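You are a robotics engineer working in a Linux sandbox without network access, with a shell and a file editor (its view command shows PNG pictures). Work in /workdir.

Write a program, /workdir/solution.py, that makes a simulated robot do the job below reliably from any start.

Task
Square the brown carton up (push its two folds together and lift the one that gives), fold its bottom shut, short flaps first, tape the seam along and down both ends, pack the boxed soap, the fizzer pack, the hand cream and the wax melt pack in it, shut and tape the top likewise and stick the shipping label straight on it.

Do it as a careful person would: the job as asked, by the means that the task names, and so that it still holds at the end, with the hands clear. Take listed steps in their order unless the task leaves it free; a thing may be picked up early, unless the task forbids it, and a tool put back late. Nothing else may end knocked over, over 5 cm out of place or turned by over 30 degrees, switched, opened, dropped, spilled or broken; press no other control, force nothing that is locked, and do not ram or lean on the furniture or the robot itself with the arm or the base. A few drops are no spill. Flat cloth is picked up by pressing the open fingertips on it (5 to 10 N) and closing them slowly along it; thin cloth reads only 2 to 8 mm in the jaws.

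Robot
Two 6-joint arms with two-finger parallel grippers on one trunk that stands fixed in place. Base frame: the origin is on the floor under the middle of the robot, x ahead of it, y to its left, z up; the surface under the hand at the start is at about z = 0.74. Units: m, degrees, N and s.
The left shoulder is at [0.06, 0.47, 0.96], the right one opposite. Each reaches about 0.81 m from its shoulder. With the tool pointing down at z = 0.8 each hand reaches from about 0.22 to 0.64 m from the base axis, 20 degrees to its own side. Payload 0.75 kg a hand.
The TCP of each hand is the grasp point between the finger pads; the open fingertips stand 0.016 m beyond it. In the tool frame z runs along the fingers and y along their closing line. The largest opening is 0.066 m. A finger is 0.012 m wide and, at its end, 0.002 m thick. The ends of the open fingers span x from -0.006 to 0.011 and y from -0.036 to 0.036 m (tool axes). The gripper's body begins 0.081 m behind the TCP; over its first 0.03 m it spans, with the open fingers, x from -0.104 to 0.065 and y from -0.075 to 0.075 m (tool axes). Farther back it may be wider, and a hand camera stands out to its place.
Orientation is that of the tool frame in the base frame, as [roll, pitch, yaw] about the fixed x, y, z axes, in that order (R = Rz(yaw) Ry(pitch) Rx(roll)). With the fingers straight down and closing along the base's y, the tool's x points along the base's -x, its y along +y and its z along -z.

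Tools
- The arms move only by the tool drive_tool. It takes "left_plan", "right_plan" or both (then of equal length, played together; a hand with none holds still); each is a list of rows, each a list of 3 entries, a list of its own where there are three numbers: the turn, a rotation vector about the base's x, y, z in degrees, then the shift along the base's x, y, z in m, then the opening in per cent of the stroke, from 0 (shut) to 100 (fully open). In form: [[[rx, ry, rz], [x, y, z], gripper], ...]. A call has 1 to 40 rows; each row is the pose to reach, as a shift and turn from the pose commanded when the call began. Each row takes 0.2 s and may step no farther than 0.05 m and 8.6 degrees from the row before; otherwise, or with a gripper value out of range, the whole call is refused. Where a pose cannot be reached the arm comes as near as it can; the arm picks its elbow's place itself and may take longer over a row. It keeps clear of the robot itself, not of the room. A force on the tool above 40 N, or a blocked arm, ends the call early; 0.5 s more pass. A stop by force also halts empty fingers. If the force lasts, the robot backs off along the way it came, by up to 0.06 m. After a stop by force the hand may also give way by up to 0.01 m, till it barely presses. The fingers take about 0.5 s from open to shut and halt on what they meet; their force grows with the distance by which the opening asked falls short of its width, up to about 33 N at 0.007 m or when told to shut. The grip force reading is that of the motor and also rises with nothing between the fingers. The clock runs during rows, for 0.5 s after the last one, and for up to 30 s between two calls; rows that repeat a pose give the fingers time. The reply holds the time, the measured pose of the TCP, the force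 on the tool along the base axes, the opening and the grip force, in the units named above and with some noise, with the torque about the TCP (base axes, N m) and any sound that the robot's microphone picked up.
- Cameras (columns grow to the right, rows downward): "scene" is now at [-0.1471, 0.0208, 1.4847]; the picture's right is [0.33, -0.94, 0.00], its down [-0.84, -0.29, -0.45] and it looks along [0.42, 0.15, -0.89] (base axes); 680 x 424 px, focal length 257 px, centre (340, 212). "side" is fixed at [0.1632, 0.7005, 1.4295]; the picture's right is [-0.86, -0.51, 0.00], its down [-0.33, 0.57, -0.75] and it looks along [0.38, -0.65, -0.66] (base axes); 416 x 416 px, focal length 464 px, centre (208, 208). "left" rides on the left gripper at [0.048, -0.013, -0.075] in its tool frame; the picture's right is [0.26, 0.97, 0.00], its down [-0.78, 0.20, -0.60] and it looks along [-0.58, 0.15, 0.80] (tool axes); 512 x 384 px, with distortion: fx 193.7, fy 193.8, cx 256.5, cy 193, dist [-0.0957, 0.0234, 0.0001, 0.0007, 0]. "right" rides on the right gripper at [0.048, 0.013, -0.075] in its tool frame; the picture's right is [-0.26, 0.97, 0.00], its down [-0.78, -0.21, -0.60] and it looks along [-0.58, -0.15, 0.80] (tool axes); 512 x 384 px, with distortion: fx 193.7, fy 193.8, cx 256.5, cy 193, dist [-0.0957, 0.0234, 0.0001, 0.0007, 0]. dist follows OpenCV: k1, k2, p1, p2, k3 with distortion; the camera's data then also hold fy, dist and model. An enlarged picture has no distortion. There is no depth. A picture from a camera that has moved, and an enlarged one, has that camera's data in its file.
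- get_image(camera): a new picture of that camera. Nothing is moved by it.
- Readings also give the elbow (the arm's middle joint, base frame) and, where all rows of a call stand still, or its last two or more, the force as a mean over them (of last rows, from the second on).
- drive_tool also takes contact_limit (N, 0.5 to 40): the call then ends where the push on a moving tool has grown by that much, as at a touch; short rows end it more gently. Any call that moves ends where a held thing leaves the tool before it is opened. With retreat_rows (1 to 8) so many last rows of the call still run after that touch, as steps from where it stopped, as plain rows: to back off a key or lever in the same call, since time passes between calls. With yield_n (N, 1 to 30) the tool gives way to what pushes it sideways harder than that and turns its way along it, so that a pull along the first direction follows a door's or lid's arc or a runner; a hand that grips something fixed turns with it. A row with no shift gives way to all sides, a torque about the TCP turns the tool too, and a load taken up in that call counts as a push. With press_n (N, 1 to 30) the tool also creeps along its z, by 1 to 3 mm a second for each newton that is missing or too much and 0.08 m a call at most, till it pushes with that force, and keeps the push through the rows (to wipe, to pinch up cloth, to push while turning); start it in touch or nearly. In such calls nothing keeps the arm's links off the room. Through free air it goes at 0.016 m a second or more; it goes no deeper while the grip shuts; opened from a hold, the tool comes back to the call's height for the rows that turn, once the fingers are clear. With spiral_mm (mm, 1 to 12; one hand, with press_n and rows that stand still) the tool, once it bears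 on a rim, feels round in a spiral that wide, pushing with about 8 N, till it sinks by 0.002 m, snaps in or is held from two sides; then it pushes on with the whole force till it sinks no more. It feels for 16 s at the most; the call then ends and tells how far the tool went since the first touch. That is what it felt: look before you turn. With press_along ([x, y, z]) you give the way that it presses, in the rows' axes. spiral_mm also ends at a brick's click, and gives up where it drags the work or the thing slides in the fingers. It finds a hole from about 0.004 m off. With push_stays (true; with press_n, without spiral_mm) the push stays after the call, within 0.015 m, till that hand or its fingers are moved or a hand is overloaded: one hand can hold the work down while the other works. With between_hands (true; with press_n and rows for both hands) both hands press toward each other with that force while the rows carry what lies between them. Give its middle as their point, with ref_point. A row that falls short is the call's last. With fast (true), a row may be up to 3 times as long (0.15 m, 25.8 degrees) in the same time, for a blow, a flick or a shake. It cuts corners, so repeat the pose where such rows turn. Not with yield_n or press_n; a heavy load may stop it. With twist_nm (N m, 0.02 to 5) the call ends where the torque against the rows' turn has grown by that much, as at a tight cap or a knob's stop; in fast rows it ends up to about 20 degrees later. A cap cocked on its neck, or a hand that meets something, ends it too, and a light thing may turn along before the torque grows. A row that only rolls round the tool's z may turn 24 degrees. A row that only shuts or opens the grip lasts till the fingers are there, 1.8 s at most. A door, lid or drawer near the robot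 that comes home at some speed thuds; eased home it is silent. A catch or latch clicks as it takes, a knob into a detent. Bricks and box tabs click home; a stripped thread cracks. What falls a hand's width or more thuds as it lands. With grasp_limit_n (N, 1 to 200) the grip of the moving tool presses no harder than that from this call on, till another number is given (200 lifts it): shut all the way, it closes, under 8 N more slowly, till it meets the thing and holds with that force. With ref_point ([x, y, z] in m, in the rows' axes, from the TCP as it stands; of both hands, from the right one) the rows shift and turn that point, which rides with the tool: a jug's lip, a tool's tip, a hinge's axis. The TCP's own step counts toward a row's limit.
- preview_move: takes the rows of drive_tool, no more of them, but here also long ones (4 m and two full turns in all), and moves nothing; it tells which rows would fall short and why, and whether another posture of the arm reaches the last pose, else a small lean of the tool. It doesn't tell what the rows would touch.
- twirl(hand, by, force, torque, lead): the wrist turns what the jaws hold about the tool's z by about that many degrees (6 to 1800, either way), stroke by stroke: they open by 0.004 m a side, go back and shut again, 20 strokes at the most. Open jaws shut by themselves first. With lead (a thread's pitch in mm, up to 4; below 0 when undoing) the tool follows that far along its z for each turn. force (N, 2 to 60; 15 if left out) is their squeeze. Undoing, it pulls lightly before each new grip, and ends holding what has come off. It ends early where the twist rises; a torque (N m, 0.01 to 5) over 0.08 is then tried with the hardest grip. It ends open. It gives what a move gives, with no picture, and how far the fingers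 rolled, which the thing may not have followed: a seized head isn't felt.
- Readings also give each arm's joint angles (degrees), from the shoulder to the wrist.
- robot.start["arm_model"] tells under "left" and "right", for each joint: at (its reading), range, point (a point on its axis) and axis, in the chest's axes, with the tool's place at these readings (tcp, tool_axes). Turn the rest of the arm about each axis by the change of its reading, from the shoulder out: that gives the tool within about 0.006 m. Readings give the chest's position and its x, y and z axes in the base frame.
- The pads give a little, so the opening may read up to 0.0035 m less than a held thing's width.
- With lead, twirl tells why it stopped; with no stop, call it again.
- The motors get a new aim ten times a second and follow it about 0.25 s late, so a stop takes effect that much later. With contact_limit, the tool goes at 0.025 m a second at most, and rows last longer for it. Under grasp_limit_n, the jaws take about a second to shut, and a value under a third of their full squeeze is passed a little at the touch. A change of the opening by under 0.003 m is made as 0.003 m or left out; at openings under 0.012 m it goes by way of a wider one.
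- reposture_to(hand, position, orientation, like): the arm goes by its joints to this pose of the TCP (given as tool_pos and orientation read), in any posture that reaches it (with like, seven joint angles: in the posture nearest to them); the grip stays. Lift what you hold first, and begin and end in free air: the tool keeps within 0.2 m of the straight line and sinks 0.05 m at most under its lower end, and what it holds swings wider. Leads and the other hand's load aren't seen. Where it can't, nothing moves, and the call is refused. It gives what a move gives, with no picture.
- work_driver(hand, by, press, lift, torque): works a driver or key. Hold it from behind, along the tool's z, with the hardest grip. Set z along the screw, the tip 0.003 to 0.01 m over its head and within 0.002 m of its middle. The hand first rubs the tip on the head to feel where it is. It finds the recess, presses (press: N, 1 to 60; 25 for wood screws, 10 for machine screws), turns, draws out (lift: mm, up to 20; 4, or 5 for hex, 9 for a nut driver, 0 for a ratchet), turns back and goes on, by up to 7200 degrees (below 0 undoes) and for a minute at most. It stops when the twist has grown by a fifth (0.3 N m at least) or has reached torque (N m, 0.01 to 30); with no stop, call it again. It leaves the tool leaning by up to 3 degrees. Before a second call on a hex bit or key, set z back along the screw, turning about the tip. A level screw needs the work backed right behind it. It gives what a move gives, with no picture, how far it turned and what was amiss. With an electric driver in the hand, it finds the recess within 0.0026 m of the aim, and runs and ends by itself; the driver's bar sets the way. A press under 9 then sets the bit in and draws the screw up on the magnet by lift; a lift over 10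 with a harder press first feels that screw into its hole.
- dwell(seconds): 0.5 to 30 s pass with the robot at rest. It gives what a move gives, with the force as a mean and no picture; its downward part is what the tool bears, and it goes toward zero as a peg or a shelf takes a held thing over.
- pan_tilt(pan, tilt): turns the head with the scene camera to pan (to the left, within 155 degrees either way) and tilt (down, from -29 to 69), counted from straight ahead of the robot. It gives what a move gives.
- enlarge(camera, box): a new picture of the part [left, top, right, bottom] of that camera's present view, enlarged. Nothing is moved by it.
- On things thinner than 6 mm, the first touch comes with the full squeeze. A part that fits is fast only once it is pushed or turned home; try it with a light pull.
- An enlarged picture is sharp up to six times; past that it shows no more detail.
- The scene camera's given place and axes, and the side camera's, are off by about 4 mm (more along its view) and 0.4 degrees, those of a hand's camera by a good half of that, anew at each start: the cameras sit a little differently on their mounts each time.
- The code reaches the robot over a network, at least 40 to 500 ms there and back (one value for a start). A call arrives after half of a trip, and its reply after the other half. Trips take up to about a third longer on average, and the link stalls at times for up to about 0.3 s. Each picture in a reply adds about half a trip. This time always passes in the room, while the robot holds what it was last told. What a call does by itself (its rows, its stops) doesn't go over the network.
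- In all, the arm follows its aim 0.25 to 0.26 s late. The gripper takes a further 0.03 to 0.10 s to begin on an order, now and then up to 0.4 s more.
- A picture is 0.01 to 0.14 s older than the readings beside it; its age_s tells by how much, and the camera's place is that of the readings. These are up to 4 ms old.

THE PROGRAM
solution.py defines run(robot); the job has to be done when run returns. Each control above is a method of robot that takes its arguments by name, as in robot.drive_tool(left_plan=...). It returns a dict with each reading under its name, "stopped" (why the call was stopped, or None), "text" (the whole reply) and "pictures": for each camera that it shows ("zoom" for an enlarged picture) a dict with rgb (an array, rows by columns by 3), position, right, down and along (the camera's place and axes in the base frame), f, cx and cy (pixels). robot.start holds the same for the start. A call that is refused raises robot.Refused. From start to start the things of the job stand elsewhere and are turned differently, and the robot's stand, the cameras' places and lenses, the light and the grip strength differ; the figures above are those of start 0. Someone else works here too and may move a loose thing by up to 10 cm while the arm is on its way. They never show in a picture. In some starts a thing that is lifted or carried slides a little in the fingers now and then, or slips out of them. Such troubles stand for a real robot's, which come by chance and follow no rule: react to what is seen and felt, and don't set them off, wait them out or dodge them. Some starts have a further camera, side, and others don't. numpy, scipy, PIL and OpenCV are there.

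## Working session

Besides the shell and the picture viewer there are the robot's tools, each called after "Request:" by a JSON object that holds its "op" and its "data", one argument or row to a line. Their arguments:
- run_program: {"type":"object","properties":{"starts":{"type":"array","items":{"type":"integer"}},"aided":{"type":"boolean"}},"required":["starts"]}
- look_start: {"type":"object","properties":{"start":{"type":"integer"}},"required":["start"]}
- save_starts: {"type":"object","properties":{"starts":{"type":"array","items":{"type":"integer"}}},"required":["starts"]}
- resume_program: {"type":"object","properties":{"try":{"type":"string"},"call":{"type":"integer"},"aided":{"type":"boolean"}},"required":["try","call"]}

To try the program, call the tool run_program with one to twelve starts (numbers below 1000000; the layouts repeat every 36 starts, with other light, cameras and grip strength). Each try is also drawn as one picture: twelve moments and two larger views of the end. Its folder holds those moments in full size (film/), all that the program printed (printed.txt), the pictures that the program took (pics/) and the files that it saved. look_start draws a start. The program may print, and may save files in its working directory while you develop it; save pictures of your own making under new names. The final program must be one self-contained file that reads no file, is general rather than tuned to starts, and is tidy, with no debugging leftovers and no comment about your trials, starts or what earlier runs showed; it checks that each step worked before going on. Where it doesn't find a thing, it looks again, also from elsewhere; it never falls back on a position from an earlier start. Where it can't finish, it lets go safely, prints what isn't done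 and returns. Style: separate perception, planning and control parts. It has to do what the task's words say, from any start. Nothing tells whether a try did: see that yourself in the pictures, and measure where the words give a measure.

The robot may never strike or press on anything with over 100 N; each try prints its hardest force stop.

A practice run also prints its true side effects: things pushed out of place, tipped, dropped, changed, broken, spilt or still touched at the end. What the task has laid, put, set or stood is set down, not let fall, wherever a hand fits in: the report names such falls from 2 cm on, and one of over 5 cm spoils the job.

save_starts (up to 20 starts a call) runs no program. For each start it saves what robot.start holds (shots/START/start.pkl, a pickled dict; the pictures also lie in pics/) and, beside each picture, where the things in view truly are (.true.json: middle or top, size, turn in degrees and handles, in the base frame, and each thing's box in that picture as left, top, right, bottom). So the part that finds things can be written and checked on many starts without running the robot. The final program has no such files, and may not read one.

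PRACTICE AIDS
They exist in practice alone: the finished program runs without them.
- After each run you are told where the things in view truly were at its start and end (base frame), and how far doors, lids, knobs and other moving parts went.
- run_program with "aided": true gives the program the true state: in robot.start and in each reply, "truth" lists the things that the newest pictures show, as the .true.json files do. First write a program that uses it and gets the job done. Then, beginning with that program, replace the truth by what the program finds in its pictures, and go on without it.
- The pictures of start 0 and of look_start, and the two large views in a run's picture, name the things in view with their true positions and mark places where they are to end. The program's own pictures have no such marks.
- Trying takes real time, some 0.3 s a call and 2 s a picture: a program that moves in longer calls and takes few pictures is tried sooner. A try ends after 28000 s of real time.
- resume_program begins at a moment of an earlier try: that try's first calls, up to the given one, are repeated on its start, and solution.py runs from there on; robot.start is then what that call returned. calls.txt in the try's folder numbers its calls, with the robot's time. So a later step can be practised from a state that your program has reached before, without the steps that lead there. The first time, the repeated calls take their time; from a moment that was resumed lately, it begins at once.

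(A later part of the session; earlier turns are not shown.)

Request:
{"op": "resume_program", "data": {
  "try": "033_start2",
  "call": 97,
  "aided": true
}}

```text
start 2: the program crashed; ended at 203 s after 16 calls; force stops 0; side effects: order carton right is still touched; picture: runs/038_start2/film.png
truly, at the start (base frame, m): brown carton middle [0.343, 0.183, 0.742], turned -87.0 degrees; boxed soap middle [0.705, 0.406, 0.763], turned 171.0 degrees; brown carton inside top [0.298, 0.18, 0.818], turned -87.0 degrees; fizzer pack middle [0.603, 0.423, 0.767], turned 171.0 degrees; hand cream middle [0.69, 0.325, 0.764], turned 171.0 degrees; wax melt pack middle [0.587, 0.344, 0.761], turned 171.0 degrees; shipping label middle [0.366, -0.224, 0.815], turned -88.0 degrees; pink rosette middle [0.488, 0.524, 0.786], turned -90.0 degrees; brown carton back bottom flap middle [0.262, 0.028, 0.751], turned to 0.0 degrees (shut 90.0, open 0.0); brown carton back wall middle [0.351, 0.033, 0.751], turned to 178.0 degrees (shut 90.0, open 0.0); hat box price card middle [0.562, 0.52, 0.783], turned -90.0 degrees; brown carton back top flap middle [0.44, 0.038, 0.751], turned to 0.0 degrees (shut 90.0, open 0.0); brown carton front bottom flap middle [0.254, 0.178, 0.742], turned to 0.0 degrees (shut 90.0, open 0.0); brown carton left bottom flap middle [0.256, 0.213, 0.748], turned to 0.0 degrees (shut 90.0, open 0.0); greeting card pick middle [0.628, 0.522, 0.805], turned -90.0 degrees; brown carton left wall middle [0.341, 0.218, 0.748], turned to 2.0 degrees (shut 90.0, open 0.0)
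truly, at the end (base frame, m): brown carton middle [0.317, -0.052, 0.742], turned -88.0 degrees; boxed soap middle [0.705, 0.406, 0.763], turned 171.0 degrees; fizzer pack middle [0.603, 0.423, 0.767], turned 171.0 degrees; hand cream middle [0.69, 0.325, 0.764], turned 171.0 degrees; wax melt pack middle [0.587, 0.344, 0.761], turned 171.0 degrees; shipping label middle [0.366, -0.224, 0.815], turned -88.0 degrees; brown carton back wall middle [0.314, -0.014, 0.891], turned to 75.2 degrees (shut 90.0, open 0.0); brown carton right wall middle [0.319, -0.145, 0.817], turned to 104.8 degrees (shut 90.0, open 0.0); brown carton back bottom flap middle [0.225, -0.017, 0.89], turned to 0.0 degrees (shut 90.0, open 0.0); brown carton back top flap middle [0.403, -0.011, 0.892], turned to 0.0 degrees (shut 90.0, open 0.0); brown carton right bottom flap middle [0.234, -0.147, 0.816], turned to -0.0 degrees (shut 90.0, open 0.0); brown carton right top flap middle [0.404, -0.141, 0.818], turned to 1.5 degrees (shut 90.0, open 0.0); label feeder middle [0.392, -0.223, 0.777], turned -88.0 degrees; brown carton front bottom flap middle [0.228, -0.055, 0.742], turned to 0.8 degrees (shut 90.0, open 0.0); brown carton front top flap middle [0.406, -0.049, 0.743], turned to 0.1 degrees (shut 90.0, open 0.0); brown carton left wall middle [0.312, 0.079, 0.816], turned to 104.8 degrees (shut 90.0, open 0.0)
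truly, parts that move: brown carton back bottom flap turns from 90 (shut) to 0 (open) degrees: 0 at the start, 0 to 0 on the way, 0 at the end; brown carton back wall turns from 90 (shut) to 0 (open) degrees: 178 at the start, 45 to 178 on the way, 75.2 at the end; brown carton back top flap turns from 90 (shut) to 0 (open) degrees: 0 at the start, 0 to 0 on the way, 0 at the end; brown carton front bottom flap turns from 90 (shut) to 0 (open) degrees: 0 at the start, 0 to 0.8 on the way, 0.8 at the end; brown carton left bottom flap turns from 90 (shut) to 0 (open) degrees: 0 at the start, 0 to 0 on the way, -0 at the end; brown carton left wall turns from 90 (shut) to 0 (open) degrees: 2 at the start, 2 to 135 on the way, 104.8 at the end; brown carton right wall turns from 90 (shut) to 0 (open) degrees: 95.5 at the start, 95.5 to 135 on the way, 104.8 at the end; brown carton left top flap turns from 90 (shut) to 0 (open) degrees: 0 at the start, 0 to 0 on the way, -0 at the end
press th 100.8 y [0.111, 0.748] 3
 r [0.327 0.042 0.923] e [ 0  7 28] [ 3 -1  0] F [ -6 -12  27] w 0.0643
left off th 100.2 y [0.111, 0.742] 0
 r [0.326 0.048 0.922] e [ 0 13 28] [ 3 -1  0] F [-1  0 21] w 0.0631
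118 th 135.0 y [0.058, 0.742] 0
 r [0.321 0.077 0.88 ] e [-5  4  2] [0 0 1] F [-2 -4 12] w 0.0648
90 th 119.1 y [0.033, 0.742] 0
 r [0.325 0.019 0.905] e [-1  1  1] [0 0 0] F [3 5 0] w 0.0655
free th 118.1 y [-0.023, 0.742] 0
 r [ 0.326 -0.04   0.906] e [-1  2  2] [0 0 0] F [ 3  4 -1] w 0.0655
again th 129.5 y [-0.052, 0.742] 0
 r [ 0.323 -0.046  0.89 ] e [-2 13 12] [ 2 -1  0] F [ 3  8 16] w 0.0624
127 th 135.0 y [-0.053, 0.742] 0
 r [ 0.321 -0.035  0.881] e [-3 11 15] [ 2 -1  0] F [-5 -4 22] w 0.0639
Traceback (most recent call last):
  File "solution.py", line 20, in run
    b.move(right=[row(t,0,0,up) for t,up in[(over-5,0),(over-15,.002),(over-25,.005),(90,.008)]],step=.006,hold=2); look('90')
                                                                                                                    ~~~~^^^^^^
  File "solution.py", line 14, in look
    print(tag,'th',b.T('brown carton left wall')['now'],'y',t and t['centre'][1:],t and t['tilt']); b.rep('right')
                   ~~~~~~~~~~~~~~~~~~~~~~~~~~~~~^^^^^^^
TypeError: 'NoneType' object is not subscriptable
```

```bash
cd /workdir; ls
```

```text
dev
dry.py
m.py
pics
runs
shots
solution.py
src
start0
```

```bash
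cd /workdir; cat solution.py; echo -----; cat dev/x.py; echo ----; cat src/control.py
```

```text
import sys; sys.path.insert(0,'/workdir/dev')
from x import *
def run(robot):
    b,c=resume(robot,'033_start2','a96',97)
    c0,ex=np.array([.325,.110,TABLE]),rot_z(-90)@X
    TR=np.array([.0015,-.033,.016]); PL=c0-.11*ex
    def row(th,V,H,up=0):
        u=cosd(th)*ex+sind(th)*Z; n=sind(th)*ex-cosd(th)*Z
        r=.15-(.0275-.0035*cosd(th))/sind(th)
        P=c0+.11*ex+r*u+.0035*Z+.0035*n+up*Z; Rr=thin_frame(-ex,28,-X)
        return (at(P,Rr,TR),Rr,100,-V*Z-H*ex)
    def look(tag):
        c.close_up(c0+.06*Z,.5); t=b.T('brown carton')
        print(tag,'th',b.T('brown carton left wall')['now'],'y',t and t['centre'][1:],t and t['tilt']); b.rep('right')
    p,R=b.aimed('left')
    b.move(right=[row(97,2,2),row(98,8,2)],step=.004); look('press')
    b.move(left=[(p,R,0,0*Z),(p-.05*ex+.005*Z,R),(p-.12*ex+.04*Z,R)],step=.015); look('left off')
    for over in(118,127,134):
        b.move(right=[row(t,8,2) for t in np.arange(100,over+1,3)],step=.006,hold=2); look(over)
        b.move(right=[row(t,0,0,up) for t,up in[(over-5,0),(over-15,.002),(over-25,.005),(90,.008)]],step=.006,hold=2); look('90')
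        p,R=b.aimed('right'); b.move(right=[(p+.06*ex,R)],step=.006,hold=2); look('free')
        th=b.T('brown carton left wall')['now']; t=b.T('brown carton')
        if t and not DRY: c0=np.r_[t['centre'][:2],TABLE]
        if over<134:
            b.move(right=[row(th,0,0,.003),row(th,8,3)]+[row(t,10,4) for t in np.arange(th+3,100,3)],step=.006,hold=2); look('again')
    b.save()
-----
import sys,os,pickle,copy
sys.path.insert(0,'/workdir/src'); sys.path.insert(0,'/workdir/dev')
from survey import *
np.set_printoptions(precision=4, suppress=True, linewidth=200)
TABLE=0.74
DRY=bool(os.environ.get('DRY'))
HULL=np.array([[x,y,z] for x in(-.024,.017) for y in(-.077,.077) for z in(-.072,-.1)]+[[.065,y,z] for y in(-.02,.02) for z in(-.07,-.1)]+[[-.105,y,z] for y in(-.028,.028) for z in(-.095,-.14)]+[[x,y,-.2] for x in(-.03,.03) for y in(-.03,.03)])
def hull(p,R): return p+HULL@R.T
class XA(Arms):
    truth=None; log=[]
    def play(s,paths,hold=1,**kw):
        for h,p in paths.items():
            Q=np.array([s.aim[h]]+[r[0] for r in p]); m=min(joint_margin(q) for q in Q); j=np.abs(np.diff(Q,axis=0)).max(); sg=np.abs(Q[:,4]).min()
            if m<2 or j>35 or sg<8:
                print(f'  WARN {h} margin {m:.0f} jump {j:.0f} sing {sg:.0f} q {Q[-1].round()}')
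                if (m<0 or j>90) and not DRY: raise SystemExit
            if DRY:
                low=min(hull(*forward(h,q))[:,2].min() for q in Q)
                if low<TABLE-.002: print(f'  LOW {h} {low:.3f}')
        ok=super().play(paths,hold,**kw); r=s.reply; s.truth=r.get('truth')
        if ok: s.log+=[(h,s.sent[h].copy(),s.read_joints(h),s.force(h),np.array(r[h+'_wrist_torque'])) for h in paths]
        odd=[l[:110] for l in r['text'].split('\n') if not l.startswith(('clock','left_','right_','chest','head','left joints','right joints','stops so far'))]
        if odd: print('  TEXT',odd)
        return ok
    def T(s,name): return dict(now=90,centre=[.32,.1,.742],yaw=-90,tilt=0) if DRY else next((t for t in s.truth or [] if t['name']==name),None)
    def state(s,tag=''):
        o=[]
        for t in s.truth or []:
            n=t['name']
            if n=='brown carton' or 'gun' in n: o.append(f"{n.split()[-1]} {t['centre']} y{t['yaw']} t{t['tilt']}")
            elif 'now' in t and abs(t['now'])>0.5 and 'back wall' not in n: o.append(''.join(w[:1] if i else w[:2] for i,w in enumerate(n.split()[2:]))+f"={t['now']:.1f}")
        print(tag,' '.join(sorted(o)))
    def rep(s,h,tag=''):
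        p,R=s.pose(h); a,A=s.aimed(h)
        print(tag,h[0],p.round(3),'e',np.round((p-a)*1000).astype(int),np.round(rotvec(R@A.T)).astype(int),'F',np.round(s.force(h)).astype(int),'w',s.width(h))
    def save(s,name='arms'):
        if DRY: return
        pickle.dump(({k:getattr(s,k) for k in 'zero grip aim sent lean trim load push'.split()},s.cams.error,s.cams.mount,s.cams.whole),open(name+'.pkl','wb')); pickle.dump(s.log,open('log.pkl','wb'))
        print('saved',name,'call',s.robot.n)
class Counting:
    def __init__(s,robot,n=0): s.r=robot; s.n=n; s.start=robot.start; s.Refused=robot.Refused; s.truth=None
    def __getattr__(s,k):
        def f(**kw):
            s.n+=1; r=getattr(s.r,k)(**kw)
            if r.get('truth') is not None and hasattr(s,'arms') and 'arms' in s.__dict__: s.arms.truth=r['truth']
            return r
        return f
def resume(robot,folder,name='arms',n=0):
    robot=Counting(robot,n); d='/workdir/runs/'+folder+'/'
    st,err,mount,whole=pickle.load(open(d+name+'.pkl','rb'))
    b=XA.__new__(XA); b.robot=robot; b.reply=robot.start; b.__dict__.update(st); robot.arms=b
    c=Cameras.__new__(Cameras); c.robot,c.arms,c.error,c.mount,c.whole=robot,b,err,mount,whole; b.cams=c
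    if DRY: robot.r.arms=b; robot.r.pose={h:forward(h,b.sent[h]) for h in HANDS}; robot.r.q=dict(b.sent); b.reply=robot.r.dwell()
    if 'left_tool_pos' not in b.reply: b.reply=robot.dwell(seconds=0.5)
    return b,c
def tilt_frame(d,tilt):
    d=unit(d); return frame_zx(d*sind(tilt)-Z*cosd(tilt),-d*cosd(tilt)-Z*sind(tilt))
def thin_frame(d,tilt,xdir):
    d=unit(d); x=np.cross(d,Z); return frame_zx(d*sind(tilt)-Z*cosd(tilt),x*np.sign(x@xdir))
TIP=np.array([0.0015,0,0.017])
def at(P,R,t=TIP): return P-R@t
def flat_pose(b):
    t=b.T('brown carton'); return np.r_[t['centre'][:2],TABLE],rot_z(t['yaw'])@X
----
from geometry import *

# ======================================================================
# Control: soft arms with friction
# ======================================================================

DEADBAND = np.array([0.17, 0.62, 0.40, 0.06, 0.10, 0.18])  # degrees a joint trails its command
SAG = np.array([0.0, 2.5, 1.2, 0.0, 0.0, 0.0])  # degrees for each metre of the hand's lever
HAND_MASS_CENTRE = np.array([-0.01, 0.0, -0.10])
GIVE = np.array([0.76, 0.30, 0.25, 0.9, 0.4, 2.7])  # degrees a joint yields to a N m
NO_PUSH = np.zeros(3)


class Arms:
    """Moves the hands along true poses, allowing for zero errors, sag and friction of the joints."""

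    def __init__(self, robot):
        self.robot = robot
        self.reply = robot.start
        self.zero = {h: np.zeros(6) for h in HANDS}
        self.grip = {h: 100.0 for h in HANDS}
        self.load = {h: (0.0, np.zeros(3)) for h in HANDS}
        self.aim, self.sent, self.lean, self.trim, self.push = {}, {}, {}, {}, {}
        for h in HANDS:
            self.adopt(h, sagging=True)

    # ---- readings

    def read_pose(self, hand):
        axes = Rotation.from_euler("xyz", self.reply[hand + "_orientation"], degrees=True).as_matrix()
        return np.array(self.reply[hand + "_tool_pos"]), axes

    def read_joints(self, hand):
        q = np.delete(self.reply[hand + "_joint angles"], 2)
        options = postures(hand, *self.read_pose(hand))
        best = min(options, key=lambda o: np.abs(o - q).sum(), default=q)
        return best if np.abs(best - q).max() < 1 else q

    def joints(self, hand):
        return self.read_joints(hand) + self.zero[hand]

    def pose(self, hand):
        return forward(hand, self.joints(hand))

    def aimed(self, hand):
        return forward(hand, self.aim[hand])

    def width(self, hand):
        return self.reply[hand + "_grip_width"]

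    def force(self, hand):
        return np.array(self.reply[hand + "_force"])

    # ---- commands

    def sag(self, hand, q):
        p, R = forward(hand, q)
        weight, centre = self.load[hand]
        return (SAG * jacobian(hand, q, p + R @ HAND_MASS_CENTRE)[2]
                + GIVE * weight * jacobian(hand, q, p + R @ centre)[2])

    def adopt(self, hand, sagging=False):
        """Take the measured pose for the commanded one."""
        q = self.read_joints(hand)
        self.aim[hand] = q + self.zero[hand]
        self.sent[hand] = q + self.sag(hand, q) if sagging else q
        self.lean[hand] = np.zeros(6)
        self.trim[hand] = np.zeros(6)
        self.push[hand] = np.zeros(3)

    def command_rows(self, hand, path):
        """For each step of a path: joints to command, grip, joints aimed at, side of the friction, push."""
        rows = [(self.sent[hand], self.grip[hand], self.aim[hand], self.lean[hand], self.push[hand])]
        for q, grip, push in path:
            lean = np.clip(rows[-1][3] + (q - rows[-1][2]) / 0.05, -1, 1)
            allowance = self.sag(hand, q) + DEADBAND * lean + self.trim[hand] + GIVE * (push @ jacobian(hand, q)[:3])
            rows.append((q - self.zero[hand] + allowance, grip, q, lean, push))
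        return rows

    @staticmethod
    def smoothed(rows):
        """Split rows that step too far, or change the allowance for friction and load too fast."""
        out = {h: [] for h in rows}
        for i in range(1, len(next(iter(rows.values())))):
            parts = 1
            for h in rows:
                a, b = rows[h][i - 1], rows[h][i]
                (p0, R0), (p1, R1) = forward(h, a[0]), forward(h, b[0])
                parts = max(parts, norm(p1 - p0) / 0.045, norm(rotvec(R1 @ R0.T)) / 8,
                            np.abs(b[0] - b[2] - a[0] + a[2]).max() / 0.65)
            parts = int(np.ceil(parts))
            for h in rows:
                a, b = rows[h][i - 1], rows[h][i]
                out[h] += [(a[0] + t * (b[0] - a[0]), b[1], a[2] + t * (b[2] - a[2]), b[3], b[4])
                           for t in np.arange(1, parts + 1) / parts]
        return out

    def play(self, paths, hold=1, **options):
        """Run paths {hand: [(joints, grip, push)]} together; False if the robot ended them early."""
        count = max(len(path) for path in paths.values()) + hold
        rows = self.smoothed({h: self.command_rows(h, path + path[-1:] * (count - len(path)))
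                              for h, path in paths.items()})
        for first in range(0, len(next(iter(rows.values()))), 40):
            plans = {}
            for h in rows:
                p0, R0 = forward(h, self.sent[h])
                poses = [(*forward(h, row[0]), row[1]) for row in rows[h][first:first + 40]]
                plans[h + "_plan"] = [[rotvec(R @ R0.T).tolist(), (p - p0).tolist(), float(grip)] for p, R, grip in poses]
            self.reply = self.robot.drive_tool(**plans, **options)
            for h in rows:
                self.sent[h], self.grip[h], self.aim[h], self.lean[h], self.push[h] = rows[h][first:first + 40][-1]
            if self.reply["stopped"] or "out of reach" in self.reply["text"]:
                for h in rows:
                    self.adopt(h)
                return False
        return True

    def line_paths(self, routes, step, swing):
        """Joint paths along straight lines through routes {hand: [(position, axes, grip, push)]}; None keeps a value."""
        now = {h: (*self.aimed(h), self.grip[h], self.push[h]) for h in routes}
        paths = {h: [] for h in routes}
        for i in range(max(len(route) for route in routes.values())):
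            goal = {}
            for h, route in routes.items():
                given = tuple(route[min(i, len(route) - 1)]) + (None, None, None)
                goal[h] = [now[h][k] if given[k] is None else given[k] for k in range(4)]
            turns = {h: rotvec(goal[h][1] @ now[h][1].T) for h in routes}
            count = max(max(norm(goal[h][0] - now[h][0]) / step, norm(turns[h]) / swing) for h in routes)
            count = max(1, int(np.ceil(count - 1e-6)))
            for h in routes:
                for part in np.arange(1, count + 1) / count:
                    like = paths[h][-1][0] if paths[h] else self.aim[h]
                    p, push = (now[h][k] + part * (goal[h][k] - now[h][k]) for k in (0, 3))
                    paths[h].append((nearest_posture(h, p, turn(turns[h], part) @ now[h][1], like), goal[h][2], push))
            now = goal
        return paths

    def move(self, step=0.03, swing=6.0, hold=1, left=None, right=None, **options):
        routes = {h: route for h, route in zip(HANDS, (left, right)) if route is not None}
        return self.play(self.line_paths(routes, step, swing), hold, **options)

    def joint_path(self, hand, start, end, grip):
        samples = [start + t * (end - start) for t in np.linspace(0, 1, 120)]
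        poses = [forward(hand, q) for q in samples]
        path, last = [], 0
        for i in range(1, len(samples) - 1):
            (p0, R0), (p1, R1) = poses[last], poses[i + 1]
            if norm(p1 - p0) > 0.03 or np.trace(R1 @ R0.T) < 1 + 2 * cosd(6) or np.abs(samples[i + 1] - samples[last]).max() > 10:
                path.append((samples[i], grip, NO_PUSH))
                last = i
        return path + [(end, grip, NO_PUSH)]

    def travel(self, left=None, right=None, hold=1):
        """Move by the joints through routes of poses (position, axes[, grip]) or of joint angles."""
        paths = {}
        for h, route in zip(HANDS, (left, right)):
            if route is None:
                continue
            q, grip, paths[h] = self.aim[h], self.grip[h], []
            for goal in route:
                if isinstance(goal, np.ndarray):
                    end = goal
                else:
                    end = nearest_posture(h, goal[0], goal[1], np.array([0, 0, 0, 0, 900.0, 0]))
                    grip = goal[2] if len(goal) > 2 else grip
                paths[h] += self.joint_path(h, q, end, grip)
                q = end
        return self.play(paths, hold)

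    def settle(self, *hands, tolerance=0.001, tries=4):
        """In free air, trim the commands until the hands stand where they were sent."""
        for _ in range(tries):
            off = [h for h in hands if norm(self.pose(h)[0] - self.aimed(h)[0]) > tolerance]
            if not off:
                break
            for h in off:
                error = self.aim[h] - self.joints(h)
                error[np.abs(error) < 0.06] = 0
                self.trim[h] = self.trim[h] + np.clip(error, -1.5, 1.5)
                self.lean[h] = np.where(error != 0, np.sign(error), self.lean[h])
            self.play({h: [(self.aim[h], self.grip[h], NO_PUSH)] for h in off})
```

```bash
cd /workdir; cat src/geometry.py; cat src/survey.py
```

```text
import numpy as np
from scipy.spatial.transform import Rotation

# ======================================================================
# Geometry and kinematics
# ======================================================================

X, Y, Z = np.eye(3)
HANDS = ("left", "right")
SIDE = {"left": 1, "right": -1}
JOINT_LOW = np.array([-175.0, -104.0, 2.0, -175.0, -105.0, -175.0])
JOINT_HIGH = np.array([175.0, 70.0, 178.0, 175.0, 126.0, 175.0])
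UPPER_ARM = np.array([0.06, 0.0, 0.3])
FOREARM = 0.3
WRIST_TO_TCP = 0.2


class Failure(Exception):
    """A step of the job cannot be carried out."""


def unit(v):
    v = np.asarray(v, float)
    return v / np.linalg.norm(v)


def norm(v):
    return float(np.linalg.norm(v))


def sind(a):
    return np.sin(np.radians(a))


def cosd(a):
    return np.cos(np.radians(a))


def wrap(angle, period=360.0):
    return (angle + period / 2) % period - period / 2


def heading(v):
    return float(np.degrees(np.arctan2(v[1], v[0])))


def rot_z(a):
    c, s = cosd(a), sind(a)
    return np.array([[c, -s, 0], [s, c, 0], [0, 0, 1.0]])


def rot_y(a):
    c, s = cosd(a), sind(a)
    return np.array([[c, 0, s], [0, 1.0, 0], [-s, 0, c]])


def turn(axis, angle=1.0):
    """Rotation by the rotation vector axis * angle, in degrees."""
    return Rotation.from_rotvec(np.radians(np.asarray(axis, float) * angle)).as_matrix()


def rotvec(R):
    return np.degrees(Rotation.from_matrix(R).as_rotvec())


def frame_zx(z, x):
    """Tool axes with the fingers along z and the camera on the side of x."""
    z = unit(z)
    x = unit(x - z * (x @ z))
    return np.column_stack([x, np.cross(z, x), z])


def shoulder(hand):
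    return np.array([0.06, 0.47 * SIDE[hand], 0.96])


def arm_chain(hand, q):
    """Tool position and axes, and a point and the direction of each joint axis."""
    s = -SIDE[hand]
    upper = rot_z(s * q[0]) @ rot_y(q[1])
    elbow = shoulder(hand) + upper @ UPPER_ARM
    fore = upper @ rot_y(q[2])
    wrist = elbow + fore[:, 2] * FOREARM
    hand_axes = fore @ rot_z(s * q[3]) @ rot_y(q[4])
    R = hand_axes @ rot_z(s * q[5])
    points = np.array([shoulder(hand), shoulder(hand), elbow, wrist, wrist, wrist])
    axes = np.array([s * Z, upper[:, 1], upper[:, 1], s * fore[:, 2], hand_axes[:, 1], s * R[:, 2]])
    return wrist + R[:, 2] * WRIST_TO_TCP, R, points, axes


def forward(hand, q):
    return arm_chain(hand, q)[:2]


def jacobian(hand, q, point=None):
    """Shift (m) of a point on the tool and its turn (rad) for a radian of each joint."""
    p, _, points, axes = arm_chain(hand, q)
    return np.vstack([np.cross(axes, (p if point is None else point) - points).T, axes.T])


def postures(hand, p, R):
    """The joint angles that reach a pose: one set for each bend of the wrist, or none."""
    s = -SIDE[hand]
    w = p - R[:, 2] * WRIST_TO_TCP - shoulder(hand)
    a, b, d = norm(UPPER_ARM), FOREARM, norm(w)
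    if not 0.05 < d < a + b - 1e-4:
        return []
    waist = heading(w)
    lean = np.degrees(np.arctan2(np.hypot(w[0], w[1]), w[2]))
    q2 = lean - np.degrees(np.arccos((a * a + d * d - b * b) / (2 * a * d)) + np.arctan2(UPPER_ARM[0], UPPER_ARM[2]))
    q3 = lean + np.degrees(np.arccos((b * b + d * d - a * a) / (2 * b * d))) - q2
    M = (rot_z(waist) @ rot_y(q2 + q3)).T @ R
    bend = np.degrees(np.arccos(np.clip(M[2, 2], -1, 1)))
    return [np.array([s * waist, q2, q3, s * heading(k * M[:, 2]), k * bend, s * heading(k * M[2] * [-1, 1, 0])])
            for k in (1, -1)]


def joint_margin(q):
    return float(min((q - JOINT_LOW).min(), (JOINT_HIGH - q).min()))


def nearest_posture(hand, p, R, like):
    options = postures(hand, p, R)
    if not options:
        raise Failure(f"the {hand} hand cannot reach {np.round(p, 3)}")
    return min(options, key=lambda q: np.abs(q - like).sum())
from vision import *

PARK = np.array([-25.0, -15, 100, 0, 85, -25])
SURVEY_POSTURES = np.array([[13.0, 11, 112, 76, 47, -120], [10, 18, 106, 63, 56, -133], [4, -6, 115, 42, 63, -139],
                            [67, 48, 54, -86, 79, -131], [75, 53, 56, -93, 87, -12], [64, 37, 57, -61, 62, 132],
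                            [10, -38, 140, 41, 49, 38], [-7, 23, 107, 81, 87, 49]])
SURVEY_PATCHES = np.array([[0.8, 0.0, 0.88], [0.58, 0.3, 0.76], [0.4, -0.24, 0.79], [0.35, 0.05, 0.74],
                           [0.6, -0.02, 0.76], [0.6, 0.6, 0.79]])


def survey(robot, arms, cameras):
    """Look at the bench from all round, and learn from that where the hands and cameras truly are."""
    arms.reply = robot.pan_tilt(pan=5, tilt=50)
    arms.travel(left=[PARK], right=[PARK])
    cameras.take("scene")
    views = [cameras.close_up(point, 0.45) for point in SURVEY_PATCHES]
    for h in HANDS:
        for posture in SURVEY_POSTURES:
            arms.travel(**{h: [posture]}, hold=2)
            views.append(cameras.take(h))
        arms.travel(**{h: [PARK]})
    support = calibrate(cameras, views)
    for h in HANDS:
        arms.aim[h] = arms.aim[h] + arms.zero[h]
    return views, support
```

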